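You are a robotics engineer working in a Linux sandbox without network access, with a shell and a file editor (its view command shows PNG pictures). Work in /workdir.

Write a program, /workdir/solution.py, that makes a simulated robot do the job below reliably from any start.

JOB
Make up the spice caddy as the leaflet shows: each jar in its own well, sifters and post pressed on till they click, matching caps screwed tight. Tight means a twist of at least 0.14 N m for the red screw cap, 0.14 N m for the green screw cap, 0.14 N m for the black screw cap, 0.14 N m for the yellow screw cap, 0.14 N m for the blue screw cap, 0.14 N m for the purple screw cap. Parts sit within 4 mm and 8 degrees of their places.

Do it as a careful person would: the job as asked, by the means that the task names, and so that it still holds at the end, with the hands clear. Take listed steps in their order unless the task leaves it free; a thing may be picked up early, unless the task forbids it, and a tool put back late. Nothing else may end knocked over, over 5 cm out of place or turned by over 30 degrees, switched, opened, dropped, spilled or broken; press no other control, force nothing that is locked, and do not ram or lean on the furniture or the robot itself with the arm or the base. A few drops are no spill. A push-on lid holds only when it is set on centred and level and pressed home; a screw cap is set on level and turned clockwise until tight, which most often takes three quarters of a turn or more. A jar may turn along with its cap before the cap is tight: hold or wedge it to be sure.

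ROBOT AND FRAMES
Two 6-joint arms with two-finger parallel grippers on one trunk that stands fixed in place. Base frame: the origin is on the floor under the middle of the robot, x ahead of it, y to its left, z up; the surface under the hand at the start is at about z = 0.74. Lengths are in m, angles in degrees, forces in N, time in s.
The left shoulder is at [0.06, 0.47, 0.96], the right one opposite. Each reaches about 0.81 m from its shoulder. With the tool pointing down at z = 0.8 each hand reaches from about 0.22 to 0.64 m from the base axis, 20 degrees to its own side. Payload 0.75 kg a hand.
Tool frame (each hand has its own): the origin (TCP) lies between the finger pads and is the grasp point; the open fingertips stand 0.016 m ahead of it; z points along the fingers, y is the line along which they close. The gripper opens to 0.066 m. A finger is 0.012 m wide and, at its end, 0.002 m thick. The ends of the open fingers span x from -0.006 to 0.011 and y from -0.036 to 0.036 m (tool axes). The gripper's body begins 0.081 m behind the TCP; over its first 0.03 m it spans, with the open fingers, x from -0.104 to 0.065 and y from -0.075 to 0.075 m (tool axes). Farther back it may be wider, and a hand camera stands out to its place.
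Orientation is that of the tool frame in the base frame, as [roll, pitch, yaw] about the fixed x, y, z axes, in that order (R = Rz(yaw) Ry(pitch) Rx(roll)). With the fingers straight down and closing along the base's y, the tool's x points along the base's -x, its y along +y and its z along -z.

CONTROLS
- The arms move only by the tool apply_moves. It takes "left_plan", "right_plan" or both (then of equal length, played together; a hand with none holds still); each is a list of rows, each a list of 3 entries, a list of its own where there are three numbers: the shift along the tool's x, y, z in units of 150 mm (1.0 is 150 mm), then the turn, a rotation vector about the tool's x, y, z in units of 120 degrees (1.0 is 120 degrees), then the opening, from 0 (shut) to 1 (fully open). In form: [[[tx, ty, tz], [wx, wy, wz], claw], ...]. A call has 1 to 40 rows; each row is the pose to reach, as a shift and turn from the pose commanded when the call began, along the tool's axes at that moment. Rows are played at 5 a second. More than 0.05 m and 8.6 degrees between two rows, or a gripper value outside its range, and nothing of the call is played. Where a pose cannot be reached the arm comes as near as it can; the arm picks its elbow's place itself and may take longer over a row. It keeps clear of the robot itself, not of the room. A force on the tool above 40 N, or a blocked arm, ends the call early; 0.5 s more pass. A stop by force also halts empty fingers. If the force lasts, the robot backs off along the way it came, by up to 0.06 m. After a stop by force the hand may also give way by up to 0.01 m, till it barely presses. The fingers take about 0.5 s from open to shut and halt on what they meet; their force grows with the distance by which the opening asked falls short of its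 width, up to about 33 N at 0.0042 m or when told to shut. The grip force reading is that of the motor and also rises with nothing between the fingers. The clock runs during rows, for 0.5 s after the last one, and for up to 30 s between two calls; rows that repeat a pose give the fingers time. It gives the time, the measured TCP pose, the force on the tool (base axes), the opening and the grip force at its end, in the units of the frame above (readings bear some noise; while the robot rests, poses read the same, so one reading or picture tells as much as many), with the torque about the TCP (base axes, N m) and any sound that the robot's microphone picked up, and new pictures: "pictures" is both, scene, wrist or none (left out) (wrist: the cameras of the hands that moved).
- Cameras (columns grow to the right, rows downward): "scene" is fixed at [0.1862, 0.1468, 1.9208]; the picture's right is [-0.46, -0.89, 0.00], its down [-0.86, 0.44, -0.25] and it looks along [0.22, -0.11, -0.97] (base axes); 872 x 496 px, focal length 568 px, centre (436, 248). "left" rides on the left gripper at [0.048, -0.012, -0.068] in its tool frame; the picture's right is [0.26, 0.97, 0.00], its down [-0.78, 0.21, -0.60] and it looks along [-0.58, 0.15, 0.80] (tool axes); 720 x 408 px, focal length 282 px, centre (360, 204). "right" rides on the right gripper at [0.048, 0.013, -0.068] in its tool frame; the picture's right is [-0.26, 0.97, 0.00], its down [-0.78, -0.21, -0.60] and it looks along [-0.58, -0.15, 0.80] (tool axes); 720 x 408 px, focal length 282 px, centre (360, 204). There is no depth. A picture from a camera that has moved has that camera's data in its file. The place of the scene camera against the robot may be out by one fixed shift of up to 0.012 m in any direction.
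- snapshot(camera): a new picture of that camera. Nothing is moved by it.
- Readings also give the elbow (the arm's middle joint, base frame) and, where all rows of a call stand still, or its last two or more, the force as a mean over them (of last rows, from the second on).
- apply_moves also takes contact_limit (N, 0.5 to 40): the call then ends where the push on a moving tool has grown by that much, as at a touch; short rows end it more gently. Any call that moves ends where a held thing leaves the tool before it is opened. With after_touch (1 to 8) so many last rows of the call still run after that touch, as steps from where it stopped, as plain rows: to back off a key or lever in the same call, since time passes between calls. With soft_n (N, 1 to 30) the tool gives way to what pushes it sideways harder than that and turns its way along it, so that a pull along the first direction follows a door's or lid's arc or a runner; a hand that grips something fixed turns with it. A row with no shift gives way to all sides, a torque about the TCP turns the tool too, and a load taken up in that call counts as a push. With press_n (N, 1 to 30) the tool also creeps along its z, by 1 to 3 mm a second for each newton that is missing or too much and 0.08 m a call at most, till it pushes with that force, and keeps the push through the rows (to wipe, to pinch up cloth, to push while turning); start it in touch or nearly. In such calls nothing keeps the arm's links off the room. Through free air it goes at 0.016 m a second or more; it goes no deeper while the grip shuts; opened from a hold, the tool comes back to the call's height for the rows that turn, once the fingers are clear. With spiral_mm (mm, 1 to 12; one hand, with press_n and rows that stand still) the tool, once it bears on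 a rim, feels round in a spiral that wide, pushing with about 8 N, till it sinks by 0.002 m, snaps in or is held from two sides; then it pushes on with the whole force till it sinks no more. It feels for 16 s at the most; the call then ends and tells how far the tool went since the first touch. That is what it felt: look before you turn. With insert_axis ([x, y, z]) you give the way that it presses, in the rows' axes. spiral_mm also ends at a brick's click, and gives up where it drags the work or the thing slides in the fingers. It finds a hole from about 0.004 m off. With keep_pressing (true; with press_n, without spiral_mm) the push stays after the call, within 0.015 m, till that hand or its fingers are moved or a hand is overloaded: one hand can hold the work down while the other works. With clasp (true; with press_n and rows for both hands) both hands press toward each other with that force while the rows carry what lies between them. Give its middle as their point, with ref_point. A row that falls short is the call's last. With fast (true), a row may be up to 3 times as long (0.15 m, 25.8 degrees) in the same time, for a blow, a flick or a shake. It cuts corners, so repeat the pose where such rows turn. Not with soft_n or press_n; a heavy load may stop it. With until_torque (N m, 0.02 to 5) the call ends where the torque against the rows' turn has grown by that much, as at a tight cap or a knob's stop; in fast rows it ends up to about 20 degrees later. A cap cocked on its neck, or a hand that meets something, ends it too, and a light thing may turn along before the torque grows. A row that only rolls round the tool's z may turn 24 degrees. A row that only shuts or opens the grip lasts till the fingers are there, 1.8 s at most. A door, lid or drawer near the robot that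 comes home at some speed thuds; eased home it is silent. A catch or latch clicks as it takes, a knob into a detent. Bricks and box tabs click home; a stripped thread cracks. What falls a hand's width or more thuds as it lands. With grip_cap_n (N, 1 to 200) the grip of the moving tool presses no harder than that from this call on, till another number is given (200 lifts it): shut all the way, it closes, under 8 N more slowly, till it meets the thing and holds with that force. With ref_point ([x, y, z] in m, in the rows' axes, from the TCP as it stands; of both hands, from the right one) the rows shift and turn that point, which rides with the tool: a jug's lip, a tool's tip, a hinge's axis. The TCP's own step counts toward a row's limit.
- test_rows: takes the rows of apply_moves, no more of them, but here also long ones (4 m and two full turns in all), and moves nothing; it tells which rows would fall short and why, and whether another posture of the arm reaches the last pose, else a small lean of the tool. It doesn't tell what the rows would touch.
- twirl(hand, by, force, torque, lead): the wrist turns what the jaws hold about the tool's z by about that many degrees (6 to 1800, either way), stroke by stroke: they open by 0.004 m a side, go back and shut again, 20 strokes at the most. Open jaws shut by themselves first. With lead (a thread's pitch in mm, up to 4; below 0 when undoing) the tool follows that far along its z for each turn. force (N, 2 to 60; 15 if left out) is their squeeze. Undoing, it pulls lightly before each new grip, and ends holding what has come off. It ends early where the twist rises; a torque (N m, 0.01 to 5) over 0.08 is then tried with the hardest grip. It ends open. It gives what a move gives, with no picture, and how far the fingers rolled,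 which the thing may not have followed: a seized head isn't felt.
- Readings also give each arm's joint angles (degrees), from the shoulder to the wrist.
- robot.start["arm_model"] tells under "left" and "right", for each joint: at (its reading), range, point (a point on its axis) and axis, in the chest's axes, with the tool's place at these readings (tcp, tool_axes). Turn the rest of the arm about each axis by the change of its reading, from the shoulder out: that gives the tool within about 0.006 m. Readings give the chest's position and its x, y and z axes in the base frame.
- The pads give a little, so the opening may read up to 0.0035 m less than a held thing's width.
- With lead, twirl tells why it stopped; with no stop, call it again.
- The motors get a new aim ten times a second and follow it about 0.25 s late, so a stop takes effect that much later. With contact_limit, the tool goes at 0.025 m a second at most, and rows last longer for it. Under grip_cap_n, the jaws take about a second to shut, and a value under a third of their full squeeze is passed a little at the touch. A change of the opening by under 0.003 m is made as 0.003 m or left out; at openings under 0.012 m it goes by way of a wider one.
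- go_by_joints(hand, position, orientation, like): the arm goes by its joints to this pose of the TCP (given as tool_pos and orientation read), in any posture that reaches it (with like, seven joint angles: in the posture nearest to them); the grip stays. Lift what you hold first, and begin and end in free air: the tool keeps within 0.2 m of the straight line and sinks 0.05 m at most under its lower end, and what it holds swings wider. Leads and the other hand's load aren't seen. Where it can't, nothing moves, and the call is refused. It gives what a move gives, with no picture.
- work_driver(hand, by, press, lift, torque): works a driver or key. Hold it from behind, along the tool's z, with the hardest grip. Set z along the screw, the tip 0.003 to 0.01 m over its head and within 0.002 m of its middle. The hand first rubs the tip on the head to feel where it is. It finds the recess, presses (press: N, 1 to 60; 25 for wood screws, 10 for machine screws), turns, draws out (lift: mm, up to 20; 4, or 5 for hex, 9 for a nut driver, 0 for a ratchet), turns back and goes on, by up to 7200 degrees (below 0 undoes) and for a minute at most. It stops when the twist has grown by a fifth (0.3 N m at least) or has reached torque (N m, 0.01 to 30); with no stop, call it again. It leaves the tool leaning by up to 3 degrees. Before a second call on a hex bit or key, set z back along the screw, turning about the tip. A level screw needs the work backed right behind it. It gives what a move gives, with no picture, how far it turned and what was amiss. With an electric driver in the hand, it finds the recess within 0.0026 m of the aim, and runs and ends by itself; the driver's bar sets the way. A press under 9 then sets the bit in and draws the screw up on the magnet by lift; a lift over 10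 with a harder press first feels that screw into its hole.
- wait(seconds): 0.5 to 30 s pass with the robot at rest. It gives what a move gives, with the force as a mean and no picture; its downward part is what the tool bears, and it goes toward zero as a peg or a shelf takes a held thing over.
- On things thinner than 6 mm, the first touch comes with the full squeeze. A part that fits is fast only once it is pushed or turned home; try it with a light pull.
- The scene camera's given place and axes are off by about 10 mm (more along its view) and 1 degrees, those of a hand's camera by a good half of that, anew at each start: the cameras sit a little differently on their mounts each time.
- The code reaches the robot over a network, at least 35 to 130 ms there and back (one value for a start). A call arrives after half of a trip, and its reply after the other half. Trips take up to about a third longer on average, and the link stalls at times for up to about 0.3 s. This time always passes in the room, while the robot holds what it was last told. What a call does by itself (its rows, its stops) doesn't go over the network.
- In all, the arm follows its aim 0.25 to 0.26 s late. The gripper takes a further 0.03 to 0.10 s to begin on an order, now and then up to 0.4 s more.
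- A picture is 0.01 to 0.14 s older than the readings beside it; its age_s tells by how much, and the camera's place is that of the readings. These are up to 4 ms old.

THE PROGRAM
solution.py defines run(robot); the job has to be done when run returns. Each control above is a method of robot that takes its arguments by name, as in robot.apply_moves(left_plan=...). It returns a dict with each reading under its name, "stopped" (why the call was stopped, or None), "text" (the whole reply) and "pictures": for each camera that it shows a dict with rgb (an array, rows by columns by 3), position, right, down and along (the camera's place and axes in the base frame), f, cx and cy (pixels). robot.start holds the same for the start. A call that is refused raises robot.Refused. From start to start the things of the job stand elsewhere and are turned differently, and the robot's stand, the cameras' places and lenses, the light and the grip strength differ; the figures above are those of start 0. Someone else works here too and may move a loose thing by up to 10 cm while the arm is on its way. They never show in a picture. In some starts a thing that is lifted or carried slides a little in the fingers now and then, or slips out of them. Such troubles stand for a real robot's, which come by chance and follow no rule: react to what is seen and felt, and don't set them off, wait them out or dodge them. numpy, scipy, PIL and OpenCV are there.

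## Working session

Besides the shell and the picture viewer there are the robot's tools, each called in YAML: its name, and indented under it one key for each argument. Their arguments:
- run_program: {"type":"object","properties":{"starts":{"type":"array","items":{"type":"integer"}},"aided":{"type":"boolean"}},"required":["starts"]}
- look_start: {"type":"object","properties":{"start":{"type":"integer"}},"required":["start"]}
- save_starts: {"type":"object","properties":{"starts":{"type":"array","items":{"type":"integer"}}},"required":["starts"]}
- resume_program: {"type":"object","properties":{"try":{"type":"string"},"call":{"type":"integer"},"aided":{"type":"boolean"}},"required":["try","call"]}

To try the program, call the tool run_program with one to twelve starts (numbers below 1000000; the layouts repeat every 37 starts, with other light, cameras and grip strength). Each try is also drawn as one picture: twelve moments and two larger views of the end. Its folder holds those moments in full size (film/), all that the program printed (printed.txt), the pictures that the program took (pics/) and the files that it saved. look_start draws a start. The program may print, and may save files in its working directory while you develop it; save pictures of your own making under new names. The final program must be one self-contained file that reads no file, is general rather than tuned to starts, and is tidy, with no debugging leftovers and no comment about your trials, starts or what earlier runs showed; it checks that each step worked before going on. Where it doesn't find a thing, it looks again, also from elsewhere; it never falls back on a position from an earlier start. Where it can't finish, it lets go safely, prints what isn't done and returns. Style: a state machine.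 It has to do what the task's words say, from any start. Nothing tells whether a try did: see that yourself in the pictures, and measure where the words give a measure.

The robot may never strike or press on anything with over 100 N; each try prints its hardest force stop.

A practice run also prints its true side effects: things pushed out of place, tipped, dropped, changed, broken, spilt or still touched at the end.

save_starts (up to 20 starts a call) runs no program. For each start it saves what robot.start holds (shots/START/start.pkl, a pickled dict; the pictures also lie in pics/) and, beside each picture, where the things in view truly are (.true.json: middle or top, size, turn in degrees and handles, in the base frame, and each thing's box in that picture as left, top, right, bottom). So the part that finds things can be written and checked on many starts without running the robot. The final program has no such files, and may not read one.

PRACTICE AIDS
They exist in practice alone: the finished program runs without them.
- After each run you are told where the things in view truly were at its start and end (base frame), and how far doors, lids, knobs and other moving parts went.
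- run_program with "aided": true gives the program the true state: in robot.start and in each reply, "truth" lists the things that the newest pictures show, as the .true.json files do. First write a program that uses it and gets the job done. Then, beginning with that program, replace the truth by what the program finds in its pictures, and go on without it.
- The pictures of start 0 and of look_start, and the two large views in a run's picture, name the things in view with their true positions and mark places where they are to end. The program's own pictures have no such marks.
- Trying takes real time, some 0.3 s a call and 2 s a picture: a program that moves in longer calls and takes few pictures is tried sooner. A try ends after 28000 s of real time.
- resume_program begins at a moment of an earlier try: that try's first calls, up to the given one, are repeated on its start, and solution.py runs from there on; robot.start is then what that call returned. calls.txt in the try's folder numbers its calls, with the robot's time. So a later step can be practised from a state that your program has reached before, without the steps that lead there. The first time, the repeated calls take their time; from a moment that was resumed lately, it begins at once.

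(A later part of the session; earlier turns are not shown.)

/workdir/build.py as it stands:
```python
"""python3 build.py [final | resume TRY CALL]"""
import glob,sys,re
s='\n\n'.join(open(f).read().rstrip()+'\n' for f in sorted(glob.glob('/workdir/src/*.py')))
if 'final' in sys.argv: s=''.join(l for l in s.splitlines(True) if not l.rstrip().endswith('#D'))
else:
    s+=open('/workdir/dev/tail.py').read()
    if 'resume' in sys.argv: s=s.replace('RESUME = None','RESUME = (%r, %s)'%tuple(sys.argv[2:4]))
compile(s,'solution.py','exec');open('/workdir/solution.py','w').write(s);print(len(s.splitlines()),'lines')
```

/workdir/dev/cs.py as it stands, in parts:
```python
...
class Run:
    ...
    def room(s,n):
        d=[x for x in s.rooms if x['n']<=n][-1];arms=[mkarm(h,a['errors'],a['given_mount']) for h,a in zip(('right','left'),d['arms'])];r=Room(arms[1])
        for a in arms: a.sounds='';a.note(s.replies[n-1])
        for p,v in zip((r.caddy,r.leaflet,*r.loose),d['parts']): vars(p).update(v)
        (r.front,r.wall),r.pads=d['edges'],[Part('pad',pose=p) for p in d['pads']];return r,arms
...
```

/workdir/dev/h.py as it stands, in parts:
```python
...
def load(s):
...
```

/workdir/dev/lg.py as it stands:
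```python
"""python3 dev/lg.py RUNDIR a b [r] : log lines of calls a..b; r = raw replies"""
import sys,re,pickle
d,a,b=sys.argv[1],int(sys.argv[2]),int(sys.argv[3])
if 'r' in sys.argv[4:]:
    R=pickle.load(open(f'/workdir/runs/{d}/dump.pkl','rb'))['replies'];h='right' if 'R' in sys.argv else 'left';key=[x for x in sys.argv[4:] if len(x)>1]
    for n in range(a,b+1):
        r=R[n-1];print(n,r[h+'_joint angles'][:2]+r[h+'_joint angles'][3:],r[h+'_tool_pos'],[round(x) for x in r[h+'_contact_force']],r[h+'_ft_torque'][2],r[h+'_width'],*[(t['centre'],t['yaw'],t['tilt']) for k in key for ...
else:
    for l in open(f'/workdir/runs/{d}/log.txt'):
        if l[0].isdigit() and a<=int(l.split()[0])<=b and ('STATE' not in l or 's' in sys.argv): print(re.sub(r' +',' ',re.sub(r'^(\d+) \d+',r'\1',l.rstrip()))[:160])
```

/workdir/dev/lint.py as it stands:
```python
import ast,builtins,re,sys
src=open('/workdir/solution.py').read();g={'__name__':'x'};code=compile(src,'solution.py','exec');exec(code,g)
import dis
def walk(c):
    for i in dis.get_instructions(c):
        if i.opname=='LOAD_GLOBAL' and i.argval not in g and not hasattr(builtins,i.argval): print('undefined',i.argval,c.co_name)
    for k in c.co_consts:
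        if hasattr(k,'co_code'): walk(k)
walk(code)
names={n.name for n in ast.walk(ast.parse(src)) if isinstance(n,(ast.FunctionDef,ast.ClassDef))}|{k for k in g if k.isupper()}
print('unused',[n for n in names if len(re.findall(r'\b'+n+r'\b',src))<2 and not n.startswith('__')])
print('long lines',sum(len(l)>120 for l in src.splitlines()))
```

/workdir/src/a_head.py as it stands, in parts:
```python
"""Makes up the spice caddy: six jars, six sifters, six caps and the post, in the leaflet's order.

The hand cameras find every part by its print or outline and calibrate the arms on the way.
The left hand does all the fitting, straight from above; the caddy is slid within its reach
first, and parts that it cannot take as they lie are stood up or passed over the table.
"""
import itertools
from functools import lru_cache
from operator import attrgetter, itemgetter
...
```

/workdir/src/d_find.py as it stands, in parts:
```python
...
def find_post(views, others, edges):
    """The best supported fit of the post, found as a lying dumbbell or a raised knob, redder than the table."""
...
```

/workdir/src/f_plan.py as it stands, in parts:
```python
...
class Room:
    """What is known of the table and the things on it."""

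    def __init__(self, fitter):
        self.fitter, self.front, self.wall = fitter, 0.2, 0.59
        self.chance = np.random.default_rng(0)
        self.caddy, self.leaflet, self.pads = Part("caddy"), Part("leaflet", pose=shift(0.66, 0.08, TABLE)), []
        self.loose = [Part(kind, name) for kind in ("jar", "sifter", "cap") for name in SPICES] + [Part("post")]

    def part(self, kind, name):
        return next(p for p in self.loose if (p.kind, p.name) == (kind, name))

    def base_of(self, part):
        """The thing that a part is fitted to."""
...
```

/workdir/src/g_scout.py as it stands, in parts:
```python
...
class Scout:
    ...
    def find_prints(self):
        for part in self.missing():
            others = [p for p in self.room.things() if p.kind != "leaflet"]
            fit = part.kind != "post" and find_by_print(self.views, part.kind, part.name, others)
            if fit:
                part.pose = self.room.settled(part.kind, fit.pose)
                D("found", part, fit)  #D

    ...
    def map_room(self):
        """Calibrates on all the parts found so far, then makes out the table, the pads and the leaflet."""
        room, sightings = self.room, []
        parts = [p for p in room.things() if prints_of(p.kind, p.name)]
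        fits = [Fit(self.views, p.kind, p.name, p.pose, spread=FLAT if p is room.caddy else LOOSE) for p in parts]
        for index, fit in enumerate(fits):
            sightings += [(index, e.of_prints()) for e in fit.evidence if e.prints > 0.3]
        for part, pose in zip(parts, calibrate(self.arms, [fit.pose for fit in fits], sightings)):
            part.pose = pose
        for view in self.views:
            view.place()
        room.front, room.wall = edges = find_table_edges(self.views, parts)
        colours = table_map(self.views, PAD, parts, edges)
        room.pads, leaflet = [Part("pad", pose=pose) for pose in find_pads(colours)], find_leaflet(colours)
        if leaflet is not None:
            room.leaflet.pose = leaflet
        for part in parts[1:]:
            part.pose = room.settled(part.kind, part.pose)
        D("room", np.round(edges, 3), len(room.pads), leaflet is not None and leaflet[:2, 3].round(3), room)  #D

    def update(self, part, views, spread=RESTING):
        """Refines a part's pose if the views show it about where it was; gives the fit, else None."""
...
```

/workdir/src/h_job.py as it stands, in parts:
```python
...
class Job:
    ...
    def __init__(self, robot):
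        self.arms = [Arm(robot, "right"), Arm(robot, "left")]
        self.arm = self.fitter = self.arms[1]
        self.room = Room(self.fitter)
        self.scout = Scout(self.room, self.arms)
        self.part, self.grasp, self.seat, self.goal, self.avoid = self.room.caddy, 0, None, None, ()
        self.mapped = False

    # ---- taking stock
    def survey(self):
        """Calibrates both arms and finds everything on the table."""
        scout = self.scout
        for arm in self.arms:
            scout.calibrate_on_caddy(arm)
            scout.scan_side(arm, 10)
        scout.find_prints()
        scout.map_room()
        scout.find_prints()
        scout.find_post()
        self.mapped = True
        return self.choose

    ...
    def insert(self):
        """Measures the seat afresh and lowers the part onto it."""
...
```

View /workdir/runs/028_start235/film.png

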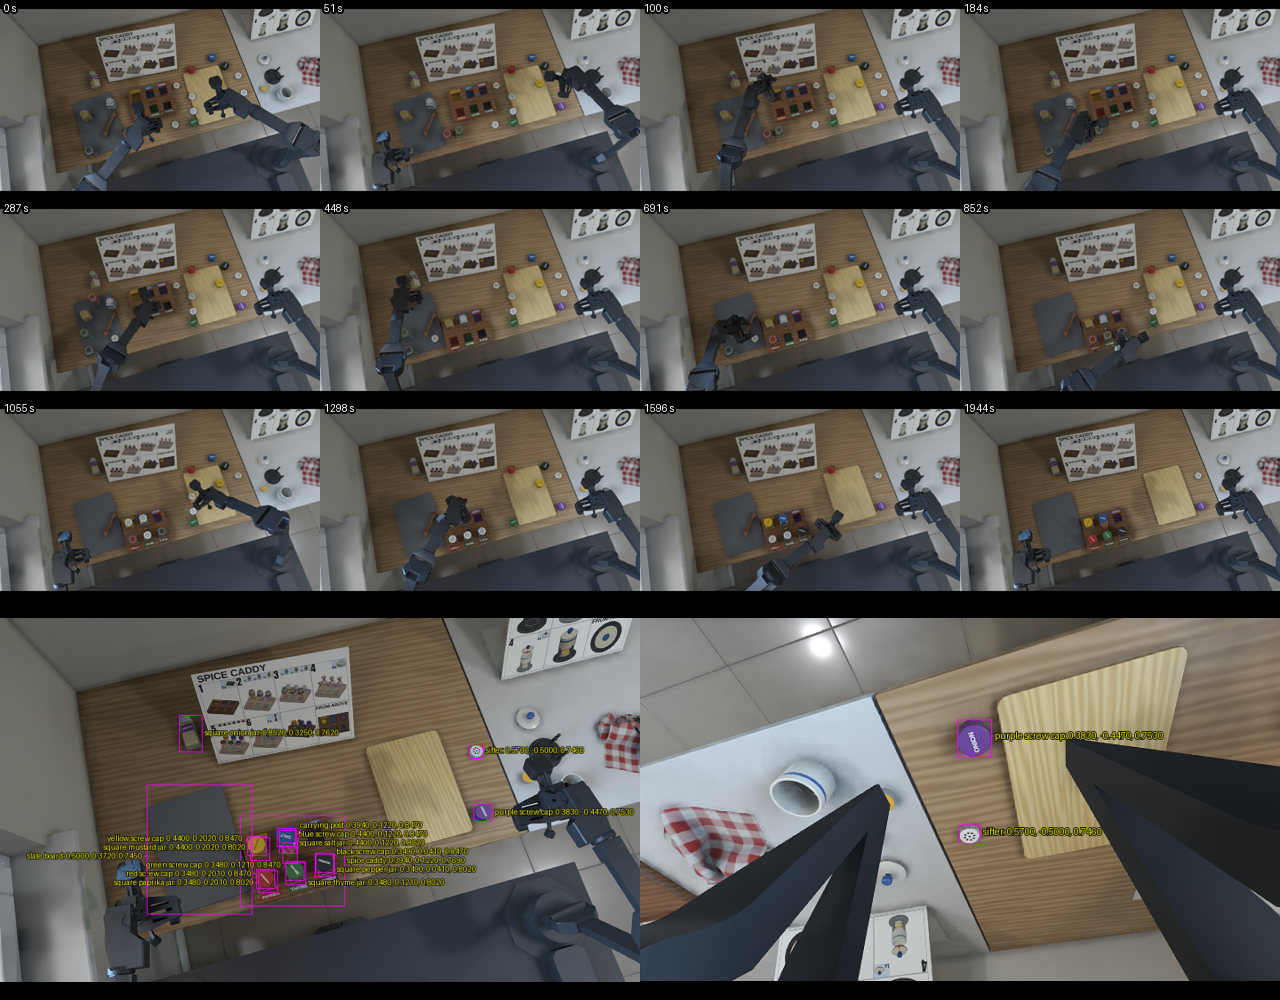

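```bash
cd /workdir && ls runs | tr '\n' ' ' | cut -c1-2500; cat > dev/r32.py <<'E'
import pickle,glob,numpy as np,sys
from numpy.linalg import norm
SH=np.array([[.06,.47],[.06,-.47]])
for f in sorted(glob.glob('runs/02[1-9]*/dump.pkl')+glob.glob('runs/03*/dump.pkl')):
    x=pickle.load(open(f,'rb'));last={};ev=[]
    for n,r in enumerate(x['replies']):
        hands=[(np.array(r[s+'_tool_pos']),r[s+'_width'],r[s+'_gripper_force']) for s in('left','right')]
        for t in r.get('truth',[]):
            if 'sifter' in t['name']: k=t.get('id',t['name'])
            else: k=t['name']
            c=np.array(t['centre'])
            if k in last:
                c0,n0,h0=last[k]
                d=min(norm(h[0]-c0) for h in hands);d0=min(norm(h[0]-c0) for h in h0)
                if n-n0<=2 and norm(c-c0)>.025 and abs(c[2]-c0[2])<.011 and min(d,d0)>.05 and min(norm(h[0]-c) for h in hands)>.05 and k!='sifter' and all(h[1]>.05 or h[1]<.003 for h in hands):
                    ev.append('%d %s d%.0f r%.2f>%.2f hand%.2f'%(n+1,t['name'][:18],norm(c-c0)*1e3,norm(SH-c0[:2],axis=1).min(),norm(SH-c[:2],axis=1).min(),d))
            last[k]=c,n,hands
    print(f[5:-9],ev)
print(t)
E
python3 dev/r32.py | cut -c1-220
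```

```text
003_start0 004_start17 004_start19 004_start6 005_start0 005_start37 005_start74 006_start6 007_start6 008_start1 008_start6 009_start6 010_start6 011_start6 012_start6 013_start6 014_start6 015_start38 015_start39 015_start44 015_start45 015_start46 015_start48 015_start50 015_start54 015_start57 015_start60 016_start45 016_start48 016_start54 017_start38 017_start39 017_start45 017_start48 017_start54 017_start6 018_start100 018_start101 018_start102 018_start103 018_start104 018_start105 018_start106 019_start107 019_start108 019_start109 019_start110 019_start111 019_start112 019_start113 019_start114 020_start115 020_start116 020_start117 020_start118 020_start119 020_start120 020_start121 020_start122 021_start123 021_start124 021_start125 021_start126 021_start127 021_start128 021_start129 021_start147 022_start130 022_start131 022_start132 022_start133 022_start134 022_start135 022_start136 022_start155 022_start158 022_start161 023_start192 023_start200 023_start201 023_start202 023_start203 023_start204 023_start205 023_start206 023_start207 023_start208 024_start209 024_start210 024_start211 024_start212 024_start213 024_start214 024_start215 024_start237 024_start238 024_start242 025_start216 025_start217 025_start218 025_start219 025_start220 025_start221 025_start222 025_start223 025_start224 025_start225 026_start225 027_start218 028_start226 028_start227 028_start228 028_start229 028_start230 028_start231 028_start232 028_start233 028_start234 028_start235 028_start255 028_start262 
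021_start123 []
021_start124 []
021_start125 []
021_start126 []
021_start127 ['101 square thyme jar d62 r0.58>0.58 hand0.10']
021_start128 []
021_start129 []
021_start147 []
022_start130 []
022_start131 []
022_start132 []
022_start133 []
022_start134 []
022_start135 []
022_start136 []
022_start155 []
022_start158 []
022_start161 ['268 square onion jar d25 r0.71>0.72 hand0.06']
023_start192 []
023_start200 []
023_start201 []
023_start202 []
023_start203 []
023_start204 []
023_start205 []
023_start206 []
023_start207 []
023_start208 ['232 spice caddy d65 r0.64>0.69 hand0.13']
024_start209 []
024_start210 ['211 square salt jar d47 r0.43>0.48 hand0.06']
024_start211 ['161 spice caddy d55 r0.61>0.57 hand0.12']
024_start212 []
024_start213 []
024_start214 []
024_start215 ['159 spice caddy d57 r0.63>0.58 hand0.13', '160 spice caddy d33 r0.58>0.54 hand0.10']
024_start237 []
024_start238 []
024_start242 []
025_start216 []
025_start217 ['957 yellow screw cap d71 r0.48>0.46 hand0.08']
025_start218 []
025_start219 []
025_start220 []
025_start221 []
025_start222 ['108 spice caddy d49 r0.57>0.56 hand0.12']
025_start223 []
025_start224 ['1086 red screw cap d53 r0.37>0.42 hand0.09']
025_start225 []
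026_start225 []
027_start218 []
028_start226 ['1396 red screw cap d63 r0.48>0.43 hand0.06']
028_start227 []
028_start228 []
028_start229 ['204 spice caddy d92 r0.49>0.57 hand0.16']
028_start230 []
028_start231 []
028_start232 []
028_start233 []
028_start234 []
028_start235 ['356 square onion jar d76 r0.72>0.80 hand0.09']
028_start255 []
028_start262 ['112 spice caddy d80 r0.59>0.51 hand0.11']
{'name': 'blue screw cap', 'centre': [0.471, 0.165, 0.847], 'size': [0.046, 0.046, 0.026], 'yaw': 1.0, 'tilt': 0, 'foot_top_z': [0.834, 0.86]}
```

```bash
cd /workdir && for a in "226 1240 1275" "227 875 905" "229 1345 1362" "229 1450 1480" "231 1518 1545" "233 1400 1430" "234 410 440"; do set -- $a; echo "== $a"; python3 dev/lg.py 028_start$1 $2 $3 | grep -v twist | cut -c1-230; done
```

```text
== 226 1240 1275
1249 update mustard cap p2.0/2.0 o0.74/95 w2 [0.4503 0.2071 0.8472] t0.3 err[ 3 -4 0] tt0 #234 moved [-0.8 0.1 -0.1]
1249 screwed mustard cap aside 0.9 high -4.3 tilt 0.3
1249 plans pepper cap [(0.3, 'right', 10, True)]
1254 update pepper cap p2.0/2.0 o0.77/109 w2 [ 0.4457 -0.4636 0.7527] t0.4 err[ 0 -4 0] tt0 #235 moved [-0.2 0.2 -0.3]
1259 creep 26.8/5.0 12.7/4.6 9.3/4.0 8.9/4.0 8.5/4.2 [-8. 2. 16.]
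1259 TROUBLE pepper cap the fingers did not get round the pepper cap
1262 plans pepper cap [(0.4, 'right', 10, True)]
1266 update pepper cap p2.0/2.0 o0.71/107 w2 [ 0.4454 -0.4642 0.7523] t2.0 err[-1 -4 -1] tt0 #236 moved [-0.4 -0.9 -0.4]
1273 creep 26.3/1.7 12.5/1.6 5.2/1.6 2.0/1.9 1.9/0.5 0.6/1.4 -0.7/0.3 [-2. -1. 2.]
1274 grip 0.0445
== 227 875 905
876 !! None stopped in row 23 (left hand): the torque grew by the amount asked; the commanded pose is now the measured one
891 update onion cap p0.0/1.0 o0.00/0 w0 [0.4495 0.0541 0.8464] t0.0 #170 moved [ 0. -0. 0.]
891 TROUBLE onion cap the onion cap is not to be seen on its jar
899 update onion cap p2.0/2.0 o0.78/76 w2 [0.4491 0.0541 0.8434] t4.1 #172 moved [-1.3 0.4 -3. ]
899 check onion cap [ 2.5 -8.2 4.1] True
903 update onion cap p0.8/1.0 o0.72/52 w1 [0.4501 0.053 0.8459] t3.1 #173 moved [ 2.4 -1.9 2.5]
== 229 1345 1362
1345 hold paprika cap p0.5/0.5 o0.81/21 w1 [ 0.3359 -0.0785 0.7824] t1.3 err[-2 -1 -1] tt2 #250 slid [ 0.1 -0.5 -0.1 -0.1 -0. -0.1] 0.0444
1349 creep 13.5/1.8 5.5/1.1 3.1/0.4 0.6/2.1 [-2. -2. 3.]
1354 update paprika cap p1.0/1.0 o0.68/32 w1 [ 0.3311 -0.079 0.752 ] t0.3 err[-2 -2 -1] tt0 #252 moved [-0.1 0.1 -1. ]
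1354 plans paprika cap [(0.7, 'left', 10, True)]
1356 short [-0.7 4.4 -7.3 1.1 3.7 -0.5] time: 1876.1
1356 TROUBLE paprika cap the arm fell short
1359 plans paprika cap [(1.2, 'left', -10, True)]
== 229 1450 1480
1453 update paprika cap p2.0/2.0 o0.76/81 w2 [0.3541 0.1992 0.847 ] t0.0 err[-2 -2 0] tt0 #266 moved [-0. 0.7 -0.1]
1453 screwed paprika cap aside 0.7 high -4.7 tilt 0.0
1453 plans post [(8.8, 'left', -60, False)]
1457 update post p0.0/0.0 o0.67/234 w2 [0.3423 0.5864 0.7544] t90.6 #267 moved [ 2.7 2.2 -1.1]
1464 creep 33.8/1.0 14.3/1.8 7.5/1.8 4.5/0.6 4.4/1.2 4.2/1.4 [-15. -12. 25.]
1464 TROUBLE post the fingers did not get round the post
1469 plans post [(9.0, 'left', 60, False)]
1474 update post p0.0/0.0 o0.70/217 w2 [0.3403 0.5845 0.7538] t87.4 #268 moved [-2.5 -0.9 -4.6]
== 231 1518 1545
1521 update post p0.0/0.0 o0.79/167 w2 [0.3992 0.6685 0.752 ] t90.3 #251 moved [-3.8 1.3 -3.9]
1529 creep 33.5/2.5 17.5/1.5 9.1/1.5 6.7/1.8 6.6/1.8 6.5/1.9 6.3/1.2 [ 2. -5. 9.]
1529 TROUBLE post the fingers did not get round the post
1534 plans post [(13.5, 'left', 90, False)]
1539 update post p0.0/0.0 o0.83/223 w2 [0.4042 0.6677 0.752 ] t88.1 #252 moved [ 5.4 1.5 -2.6]
== 233 1400 1430
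1404 update post p0.0/0.0 o0.11/133 w0 [0.3756 0.4035 0.7674] t88.9 #255 moved [ 9.6 -7.7 -0.3]
1408 update post p0.0/0.0 o0.17/213 w0 [0.3686 0.4101 0.7632] t87.4 #257 moved [ 3.4 0.8 -6.3]
1410 update post p0.0/0.0 o0.11/315 w0 [0.3644 0.4069 0.7716] t87.6 #259 moved [2.6 5. 2.3]
1412 update post p0.0/0.0 o0.09/446 w0 [0.3652 0.4076 0.7735] t85.8 #261 moved [ 0.6 -0.5 2. ]
1412 TROUBLE post the post is not where it was
1423 found post p0.0/0.0 o0.95/460 w4 [0.372 0.4189 0.7657] t89.7 #-1
1423 plans post [(4.2, 'left', 45, False)]
1427 update post p0.0/0.0 o0.87/160 w2 [0.3718 0.4194 0.7647] t89.5 #262 moved [-0.2 0.5 -2.1]
== 234 410 440
412 update paprika jar p1.0/1.0 o0.80/77 w2 [0.3638 0.21 0.8018] t1.7 err[ 3 -1 0] tt0 #71 moved [2.1 0.6 0.7]
412 check paprika jar [2.2 0.2 1.7] False
412 plans pepper jar [(0.1, 'left', 0, True)]
416 update pepper jar p0.0/1.0 o0.50/47 w1 [0.3352 0.3025 0.801 ] t8.9 err[ 7 -1 -1] tt0 #73 moved [ 4.7 -1.9 2.1]
418 update pepper jar p0.4/2.0 o0.58/47 w1 [0.331 0.3061 0.7979] t4.6 err[ 3 2 -4] tt0 #74 moved [-3.6 3.2 -1.6]
420 update pepper jar p0.4/2.0 o0.35/70 w2 [0.3312 0.3051 0.799 ] t7.5 err[ 3 1 -3] tt0 #76 moved [-1. 3.1 -0.2]
422 update pepper jar p0.3/4.0 o0.46/47 w1 [0.3311 0.3068 0.7967] t5.1 err[ 3 3 -5] tt0 #78 moved [-3.2 4.3 -2.7]
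424 update pepper jar p0.4/4.5 o0.52/47 w1 [0.331 0.3064 0.7973] t4.9 err[ 3 2 -5] tt0 #80 moved [-3.4 3.7 -2.1]
424 TROUBLE pepper jar the pepper jar is not where it was
434 found pepper jar p1.6/3.0 o0.62/154 w4 [0.3304 0.3032 0.8015] t0.5 err[ 2 -1 0] tt0 #-1
434 plans pepper jar [(0.2, 'left', 0, True)]
438 update pepper jar p0.3/1.0 o0.64/72 w2 [0.3307 0.3043 0.8 ] t0.7 err[ 3 0 -2] tt0 #81 moved [ 0.3 1.5 -2. ]
```

```bash
cd /workdir && grep -A8 "^1356 .* short" runs/028_start229/log.txt | cut -c1-300; python3 - <<'E'
import sys; sys.path.insert(0,'/workdir')
from dev.cs import *
R=Run('028_start229')
for n in range(1352,1362):
    r=R.replies[n-1]
    print(n,r['time'],r['right_tool_pos'],r['right_joint angles'],r['right_contact_force'],'|',r['left_tool_pos'],r['left_joint angles'],r['left_contact_force'])
E
for a in "227 845 960" ; do set -- $a; echo "== $a"; python3 dev/lg.py 028_start$1 $2 $3 s | cut -c1-200; done
```

```text
1356 1876 short [-0.7  4.4 -7.3  1.1  3.7 -0.5] time: 1876.1
left_tool_pos: [0.3394, -0.1018, 0.8137]
left_orientation: [176.0, 10.9, 127.3]
left_contact_force: [-3.8, 7.1, 0.7]
left_ft_torque: [-0.13, 0.01, 0.03]
left_width: 0.0661
left_gripper_force: 0.0
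left_joint angles: [65.9, 70.8, 0.0, 17.8, -6.4, 81.8, 14.0]
left_elbow: [0.1841, 0.1929, 1
1356 1876 TROUBLE paprika cap the arm fell short
1356 1876 STATE recover paprika cap left
1359 1879 STATE choose paprika cap left
1359 1879 STATE plan paprika cap left
1359 1879 plans paprika cap [(1.2, 'left', -10, True)]
1359 1879 STATE approach paprika cap left
1363 1888  update paprika cap p2.0/2.0 o0.82/95 w2 [ 0.3315 -0.0792  0.7526] t0.5 err[-2 -2  0] tt0 #253 moved [ 0.4 -0.3  0.6]
1363 1888 STATE take paprika cap left
1369 1894   creep 28.9/1.3 14.7/1.0 5.6/1.7 1.9/1.5 1.5/0.9 -1.6/0.9 [ 0. -2.  4.]
1352 1865.3 [0.3589, -0.0791, 0.8011] [43.3, 52.5, 0.0, 61.5, 23.4, 86.4, 46.6] [-0.1, 0.3, -4.3] | [0.302, 0.4433, 1.0342] [8.8, -22.9, 0.0, 117.8, -3.1, 83.3, 8.9] [2.7, -0.1, 0.4]
1353 1866.2 [0.3595, -0.0784, 0.8029] [43.3, 52.3, 0.0, 61.4, 23.4, 86.4, 46.6] [3.1, 3.1, -2.2] | [0.302, 0.4433, 1.0343] [8.8, -22.9, 0.0, 117.8, -3.1, 83.3, 8.9] [2.0, -0.3, -0.5]
1354 1867.0 [0.3597, -0.0784, 0.8031] [43.3, 52.3, 0.0, 61.4, 23.4, 86.4, 46.6] [2.5, 2.2, -3.4] | [0.302, 0.4433, 1.0343] [8.8, -22.9, 0.0, 117.8, -3.1, 83.3, 8.9] [1.9, -0.4, 0.0]
1355 1871.8 [0.3021, -0.4351, 1.0342] [6.8, -21.6, 0.0, 116.7, 1.7, 84.7, 8.8] [4.3, 1.2, 2.5] | [0.3023, 0.4436, 1.0344] [8.8, -22.9, 0.0, 117.8, -3.1, 83.3, 8.9] [1.0, -0.5, 0.3]
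1356 1876.1 [0.301, -0.4356, 1.0338] [6.8, -21.8, 0.0, 117.0, 1.7, 84.7, 8.8] [4.3, 1.3, 1.5] | [0.3394, -0.1018, 0.8137] [65.9, 70.8, 0.0, 17.8, -6.4, 81.8, 14.0] [-3.8, 7.1, 0.7]
1357 1876.8 [0.3009, -0.4356, 1.0337] [6.7, -21.8, 0.0, 117.0, 1.7, 84.7, 8.8] [3.9, 1.9, 0.3] | [0.3382, -0.0992, 0.8013] [65.9, 69.8, 0.0, 22.2, -6.4, 79.0, 14.0] [5.5, -11.6, -3.3]
1358 1878.0 [0.3008, -0.4357, 1.0336] [6.7, -21.8, 0.0, 117.0, 1.7, 84.7, 8.8] [2.9, 0.8, 1.2] | [0.3372, -0.0974, 0.7937] [65.9, 69.6, 0.0, 24.0, -6.4, 77.9, 14.0] [-1.2, 3.7, -1.0]
1359 1879.4 [0.3007, -0.4358, 1.0336] [6.7, -21.8, 0.0, 117.0, 1.6, 84.7, 8.7] [2.9, 0.3, 0.3] | [0.3325, -0.0873, 0.838] [65.9, 60.7, 0.0, 33.2, -6.4, 77.5, 14.2] [6.7, -13.0, -1.5]
1360 1885.6 [0.3002, -0.4361, 1.0334] [6.7, -21.9, 0.0, 117.1, 1.6, 84.7, 8.7] [3.0, 1.5, 1.1] | [0.3445, -0.088, 0.8122] [66.2, 65.4, 0.0, 29.1, -10.3, 77.3, -134.6] [-4.9, 11.9, 0.5]
1361 1886.3 [0.3002, -0.4361, 1.0334] [6.7, -21.9, 0.0, 117.1, 1.6, 84.7, 8.7] [2.8, 1.4, 0.4] | [0.3445, -0.0881, 0.8122] [66.2, 65.5, 0.0, 29.0, -10.3, 77.3, -134.7] [-5.0, 11.5, -0.6]
== 227 845 960
846 creep 2.4/0.5 1.8/1.8 0.7/1.2 [ 4. -4. 8.]
850 creep 14.6/0.9 1.6/1.3 1.2/0.3 0.7/0.8 [-1. 2. 4.]
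850 STATE release onion cap left
854 STATE check onion cap left
858 update onion cap p2.0/2.0 o0.79/85 w2 [0.4506 0.0528 0.8511] t0.3 #166 moved [-1.3 0.2 -0.4]
858 check onion cap [ 0.7 -0.6 0.3] False
858 STATE reach_cap onion cap left
859 STATE screw onion cap left
862 update onion cap p0.9/1.0 o0.68/52 w1 [0.4502 0.0526 0.8505] t2.8 #167 moved [ 0. -0.7 -0.6]
865 creep 8.2/0.3 4.9/0.5 -0.9/0.9 [ 8. -9. -1.]
866 grip 0.0445
872 update onion cap p0.8/1.0 o0.73/50 w1 [0.4491 0.0542 0.8483] t2.1 #168 moved [-1.1 2. 0.4]
873 creep -1.0/0.9 [ 3. -2. 0.]
874 grip 0.0447
876 !! None stopped in row 23 (left hand): the torque grew by the amount asked; the commanded pose is now the measured one
877 twist 54.6 1.1 0.06 0.0446
878 twist 56.0 1.0 0.04 0.0446
879 twist 57.3 1.0 0.07 0.0446
880 twist 58.4 1.2 0.13 0.0446
881 twist 59.2 1.7 0.3 0.0446
882 twist 60.8 1.4 0.29 0.0446
883 twist 62.0 1.4 0.32 0.0446
884 twist 63.3 1.5 0.33 0.0446
885 twist 64.5 1.6 0.33 0.0446
886 twist 65.7 1.7 0.31 0.0445
887 twist 67.0 1.7 0.43 0.0443
891 update onion cap p0.0/1.0 o0.00/0 w0 [0.4495 0.0541 0.8464] t0.0 #170 moved [ 0. -0. 0.]
891 TROUBLE onion cap the onion cap is not to be seen on its jar
891 STATE recover onion cap left
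895 STATE choose onion cap left
895 STATE check onion cap left
899 update onion cap p2.0/2.0 o0.78/76 w2 [0.4491 0.0541 0.8434] t4.1 #172 moved [-1.3 0.4 -3. ]
899 check onion cap [ 2.5 -8.2 4.1] True
899 STATE reach_cap onion cap left
900 STATE screw onion cap left
903 update onion cap p0.8/1.0 o0.72/52 w1 [0.4501 0.053 0.8459] t3.1 #173 moved [ 2.4 -1.9 2.5]
911 creep 16.5/0.5 6.8/0.0 5.7/0.6 3.8/0.5 1.8/0.3 1.6/0.4 -3.2/1.6 -4.1/0.6 [-1. 2. 1.]
913 creep 4.2/0.4 0.7/0.5 [ 8. -9. -1.]
914 grip 0.0445
916 twist -159.4 1.5 0.25 0.0445
917 twist -158.1 1.5 0.28 0.0445
918 twist -157.0 1.7 0.43 0.0443
922 STATE check_cap onion cap left
926 update onion cap p2.0/2.0 o0.79/86 w2 [0.4502 0.0532 0.8461] t2.4 #174 moved [0. 0.3 0.1]
926 screwed onion cap aside 0.6 high -5.6 tilt 2.4
926 STATE choose onion cap left
926 STATE plan salt cap left
926 plans salt cap [(11.5, 'right', 54, False)]
926 STATE approach salt cap right
931 update salt cap p1.0/1.0 o0.78/114 w2 [ 0.6803 -0.1731 0.7594] t16.0 #175 moved [-0.2 -0.6 0.3]
931 STATE take salt cap right
939 creep 24.7/1.3 9.9/2.7 5.9/2.0 4.5/1.3 0.6/2.0 -0.1/1.6 -0.2/1.5 -0.1/0.8 [-8. -4. 2.]
940 grip 0.0445
941 STATE deliver salt cap right
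942 hold salt cap p0.0/0.0 o0.88/38 w1 [ 0.6797 -0.173 0.7811] t15.6 #177 slid [ 0.5 -0.6 -0.7 0.3 0.3 -1.5] 0.0445
945 hold salt cap p0.0/0.0 o0.74/38 w1 [ 0.336 -0.0839 0.7825] t7.9 #178 slid [-0.4 -0.3 0.4 0.2 0.2 -0.2] 0.0445
945 STATE set_down salt cap right
952 creep 15.7/3.1 5.8/1.1 2.3/0.6 1.5/0.8 1.5/0.9 1.5/1.0 0.7/1.1 [-3. -5. 7.]
957 update salt cap p1.0/1.0 o0.81/57 w1 [ 0.3328 -0.0779 0.7531] t1.3 #180 moved [-3.9 2.7 0.1]
957 STATE choose salt cap right
957 STATE plan salt cap right
957 plans salt cap [(0.4, 'left', 10, True)]
957 STATE approach salt cap left
```

```bash
cd /workdir && grep -h " room \[" runs/02[1-8]*/log.txt | awk '{print $6, ($7=="False"?"noleaf":"leaf")}' | sort | uniq -c; grep -h " room \[" runs/02[1-8]*/log.txt | grep -v "\] 2 \[" ; grep -h TROUBLE runs/02[2-8]*/log.txt | sed -E 's/^[0-9]+ [0-9]+ TROUBLE //; s/(onion|salt|mustard|pepper|thyme|paprika) //g; s/row [0-9]+//; s/at [0-9]+ N.*//' | cut -c1-90 | sort | uniq -c | sort -rn
```

```text
     56 2 leaf
      4 ] leaf
     25 sifter there is no way to take the sifter
     19 jar stopped in  (left hand): the force on the tool passed its limit 
     16 jar the caddy is not where it was
      8 post there is no way to take the post
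      8 jar the jar is not to be seen in the hand
      7 jar the jar is not where it was
      6 sifter the sifter is not where it was
      4 post the fingers did not get round the post
      4 jar there is no way to take the jar
      4 jar stopped in  (left hand): the held thing left the tool; the commanded pose is now the m
      4 cap the cap is not where it was
      4 cap the cap is not to be seen on its jar
      3 sifter the sifter is not to be seen in the hand
      3 post stopped in  (left hand): the held thing left the tool; the commanded pose is now the 
      2 sifter the fingers did not close on the sifter
      2 post the post is not where it was
      2 cap the arm fell short
      1 sifter the jar is not where it was
      1 sifter the arm fell short
      1 post the post does not go in
      1 post stopped in  (left hand): the force on the tool passed its limit 
      1 jar there is no clear way
      1 jar the jar does not go in
      1 jar the fingers did not get round the jar
      1 jar the fingers did not close on the jar
      1 cap there is no way to take the cap
      1 cap the fingers did not get round the cap
      1 cap the cap is not down on its jar
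```

```bash
cd /workdir && python3 - <<'E'
from dev.ed import *
cut('a','"""Makes up','import itertools','''"""Makes up the spice caddy: six jars, six sifters, six caps and the post, in the leaflet's order.

The hand cameras find every part by its print or outline and calibrate the arms on the way.
The caddy is first slid to where the left hand can work on every well straight from above.
Parts that cannot be fitted as they lie are stood up or passed over the table.
The state machine is the class Job at the end of the file.
"""
''')
sub('f','''    """What is known of the table and the things on it."""
''','''    """What is known of the table and the things on it.

    Till they have been made out, the wall and the leaflet are kept well clear of.
    """
''')
sub('g','''        """Calibrates on all the parts found so far, then makes out the table, the pads and the leaflet."""
''','''        """Calibrates on all the parts found so far and maps the table; gives whether pads and leaflet showed."""
''')
sub('g','''leaflet is not None and leaflet[:2, 3].round(3), room)  #D
''','''leaflet is not None and leaflet[:2, 3].round(3), room)  #D
        return leaflet is not None and len(room.pads) == 2
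''')
sub('h','''        self.mapped = False
''','''        self.surveyed = self.mapped = False
''')
sub('h','''        """Calibrates both arms and finds everything on the table."""
''','''        """Calibrates both arms and finds everything on the table; is done twice if the map has gaps."""
''')
sub('h','''        scout.map_room()
        scout.find_prints()
        scout.find_post()
        self.mapped = True
''','''        complete = scout.map_room()
        scout.find_prints()
        scout.find_post()
        self.surveyed, self.mapped = True, complete or self.surveyed
''')
E
python3 build.py && python3 dev/lint.py && cp -r src src_bak_029
```

```text
2540 lines
unused []
long lines 12
```

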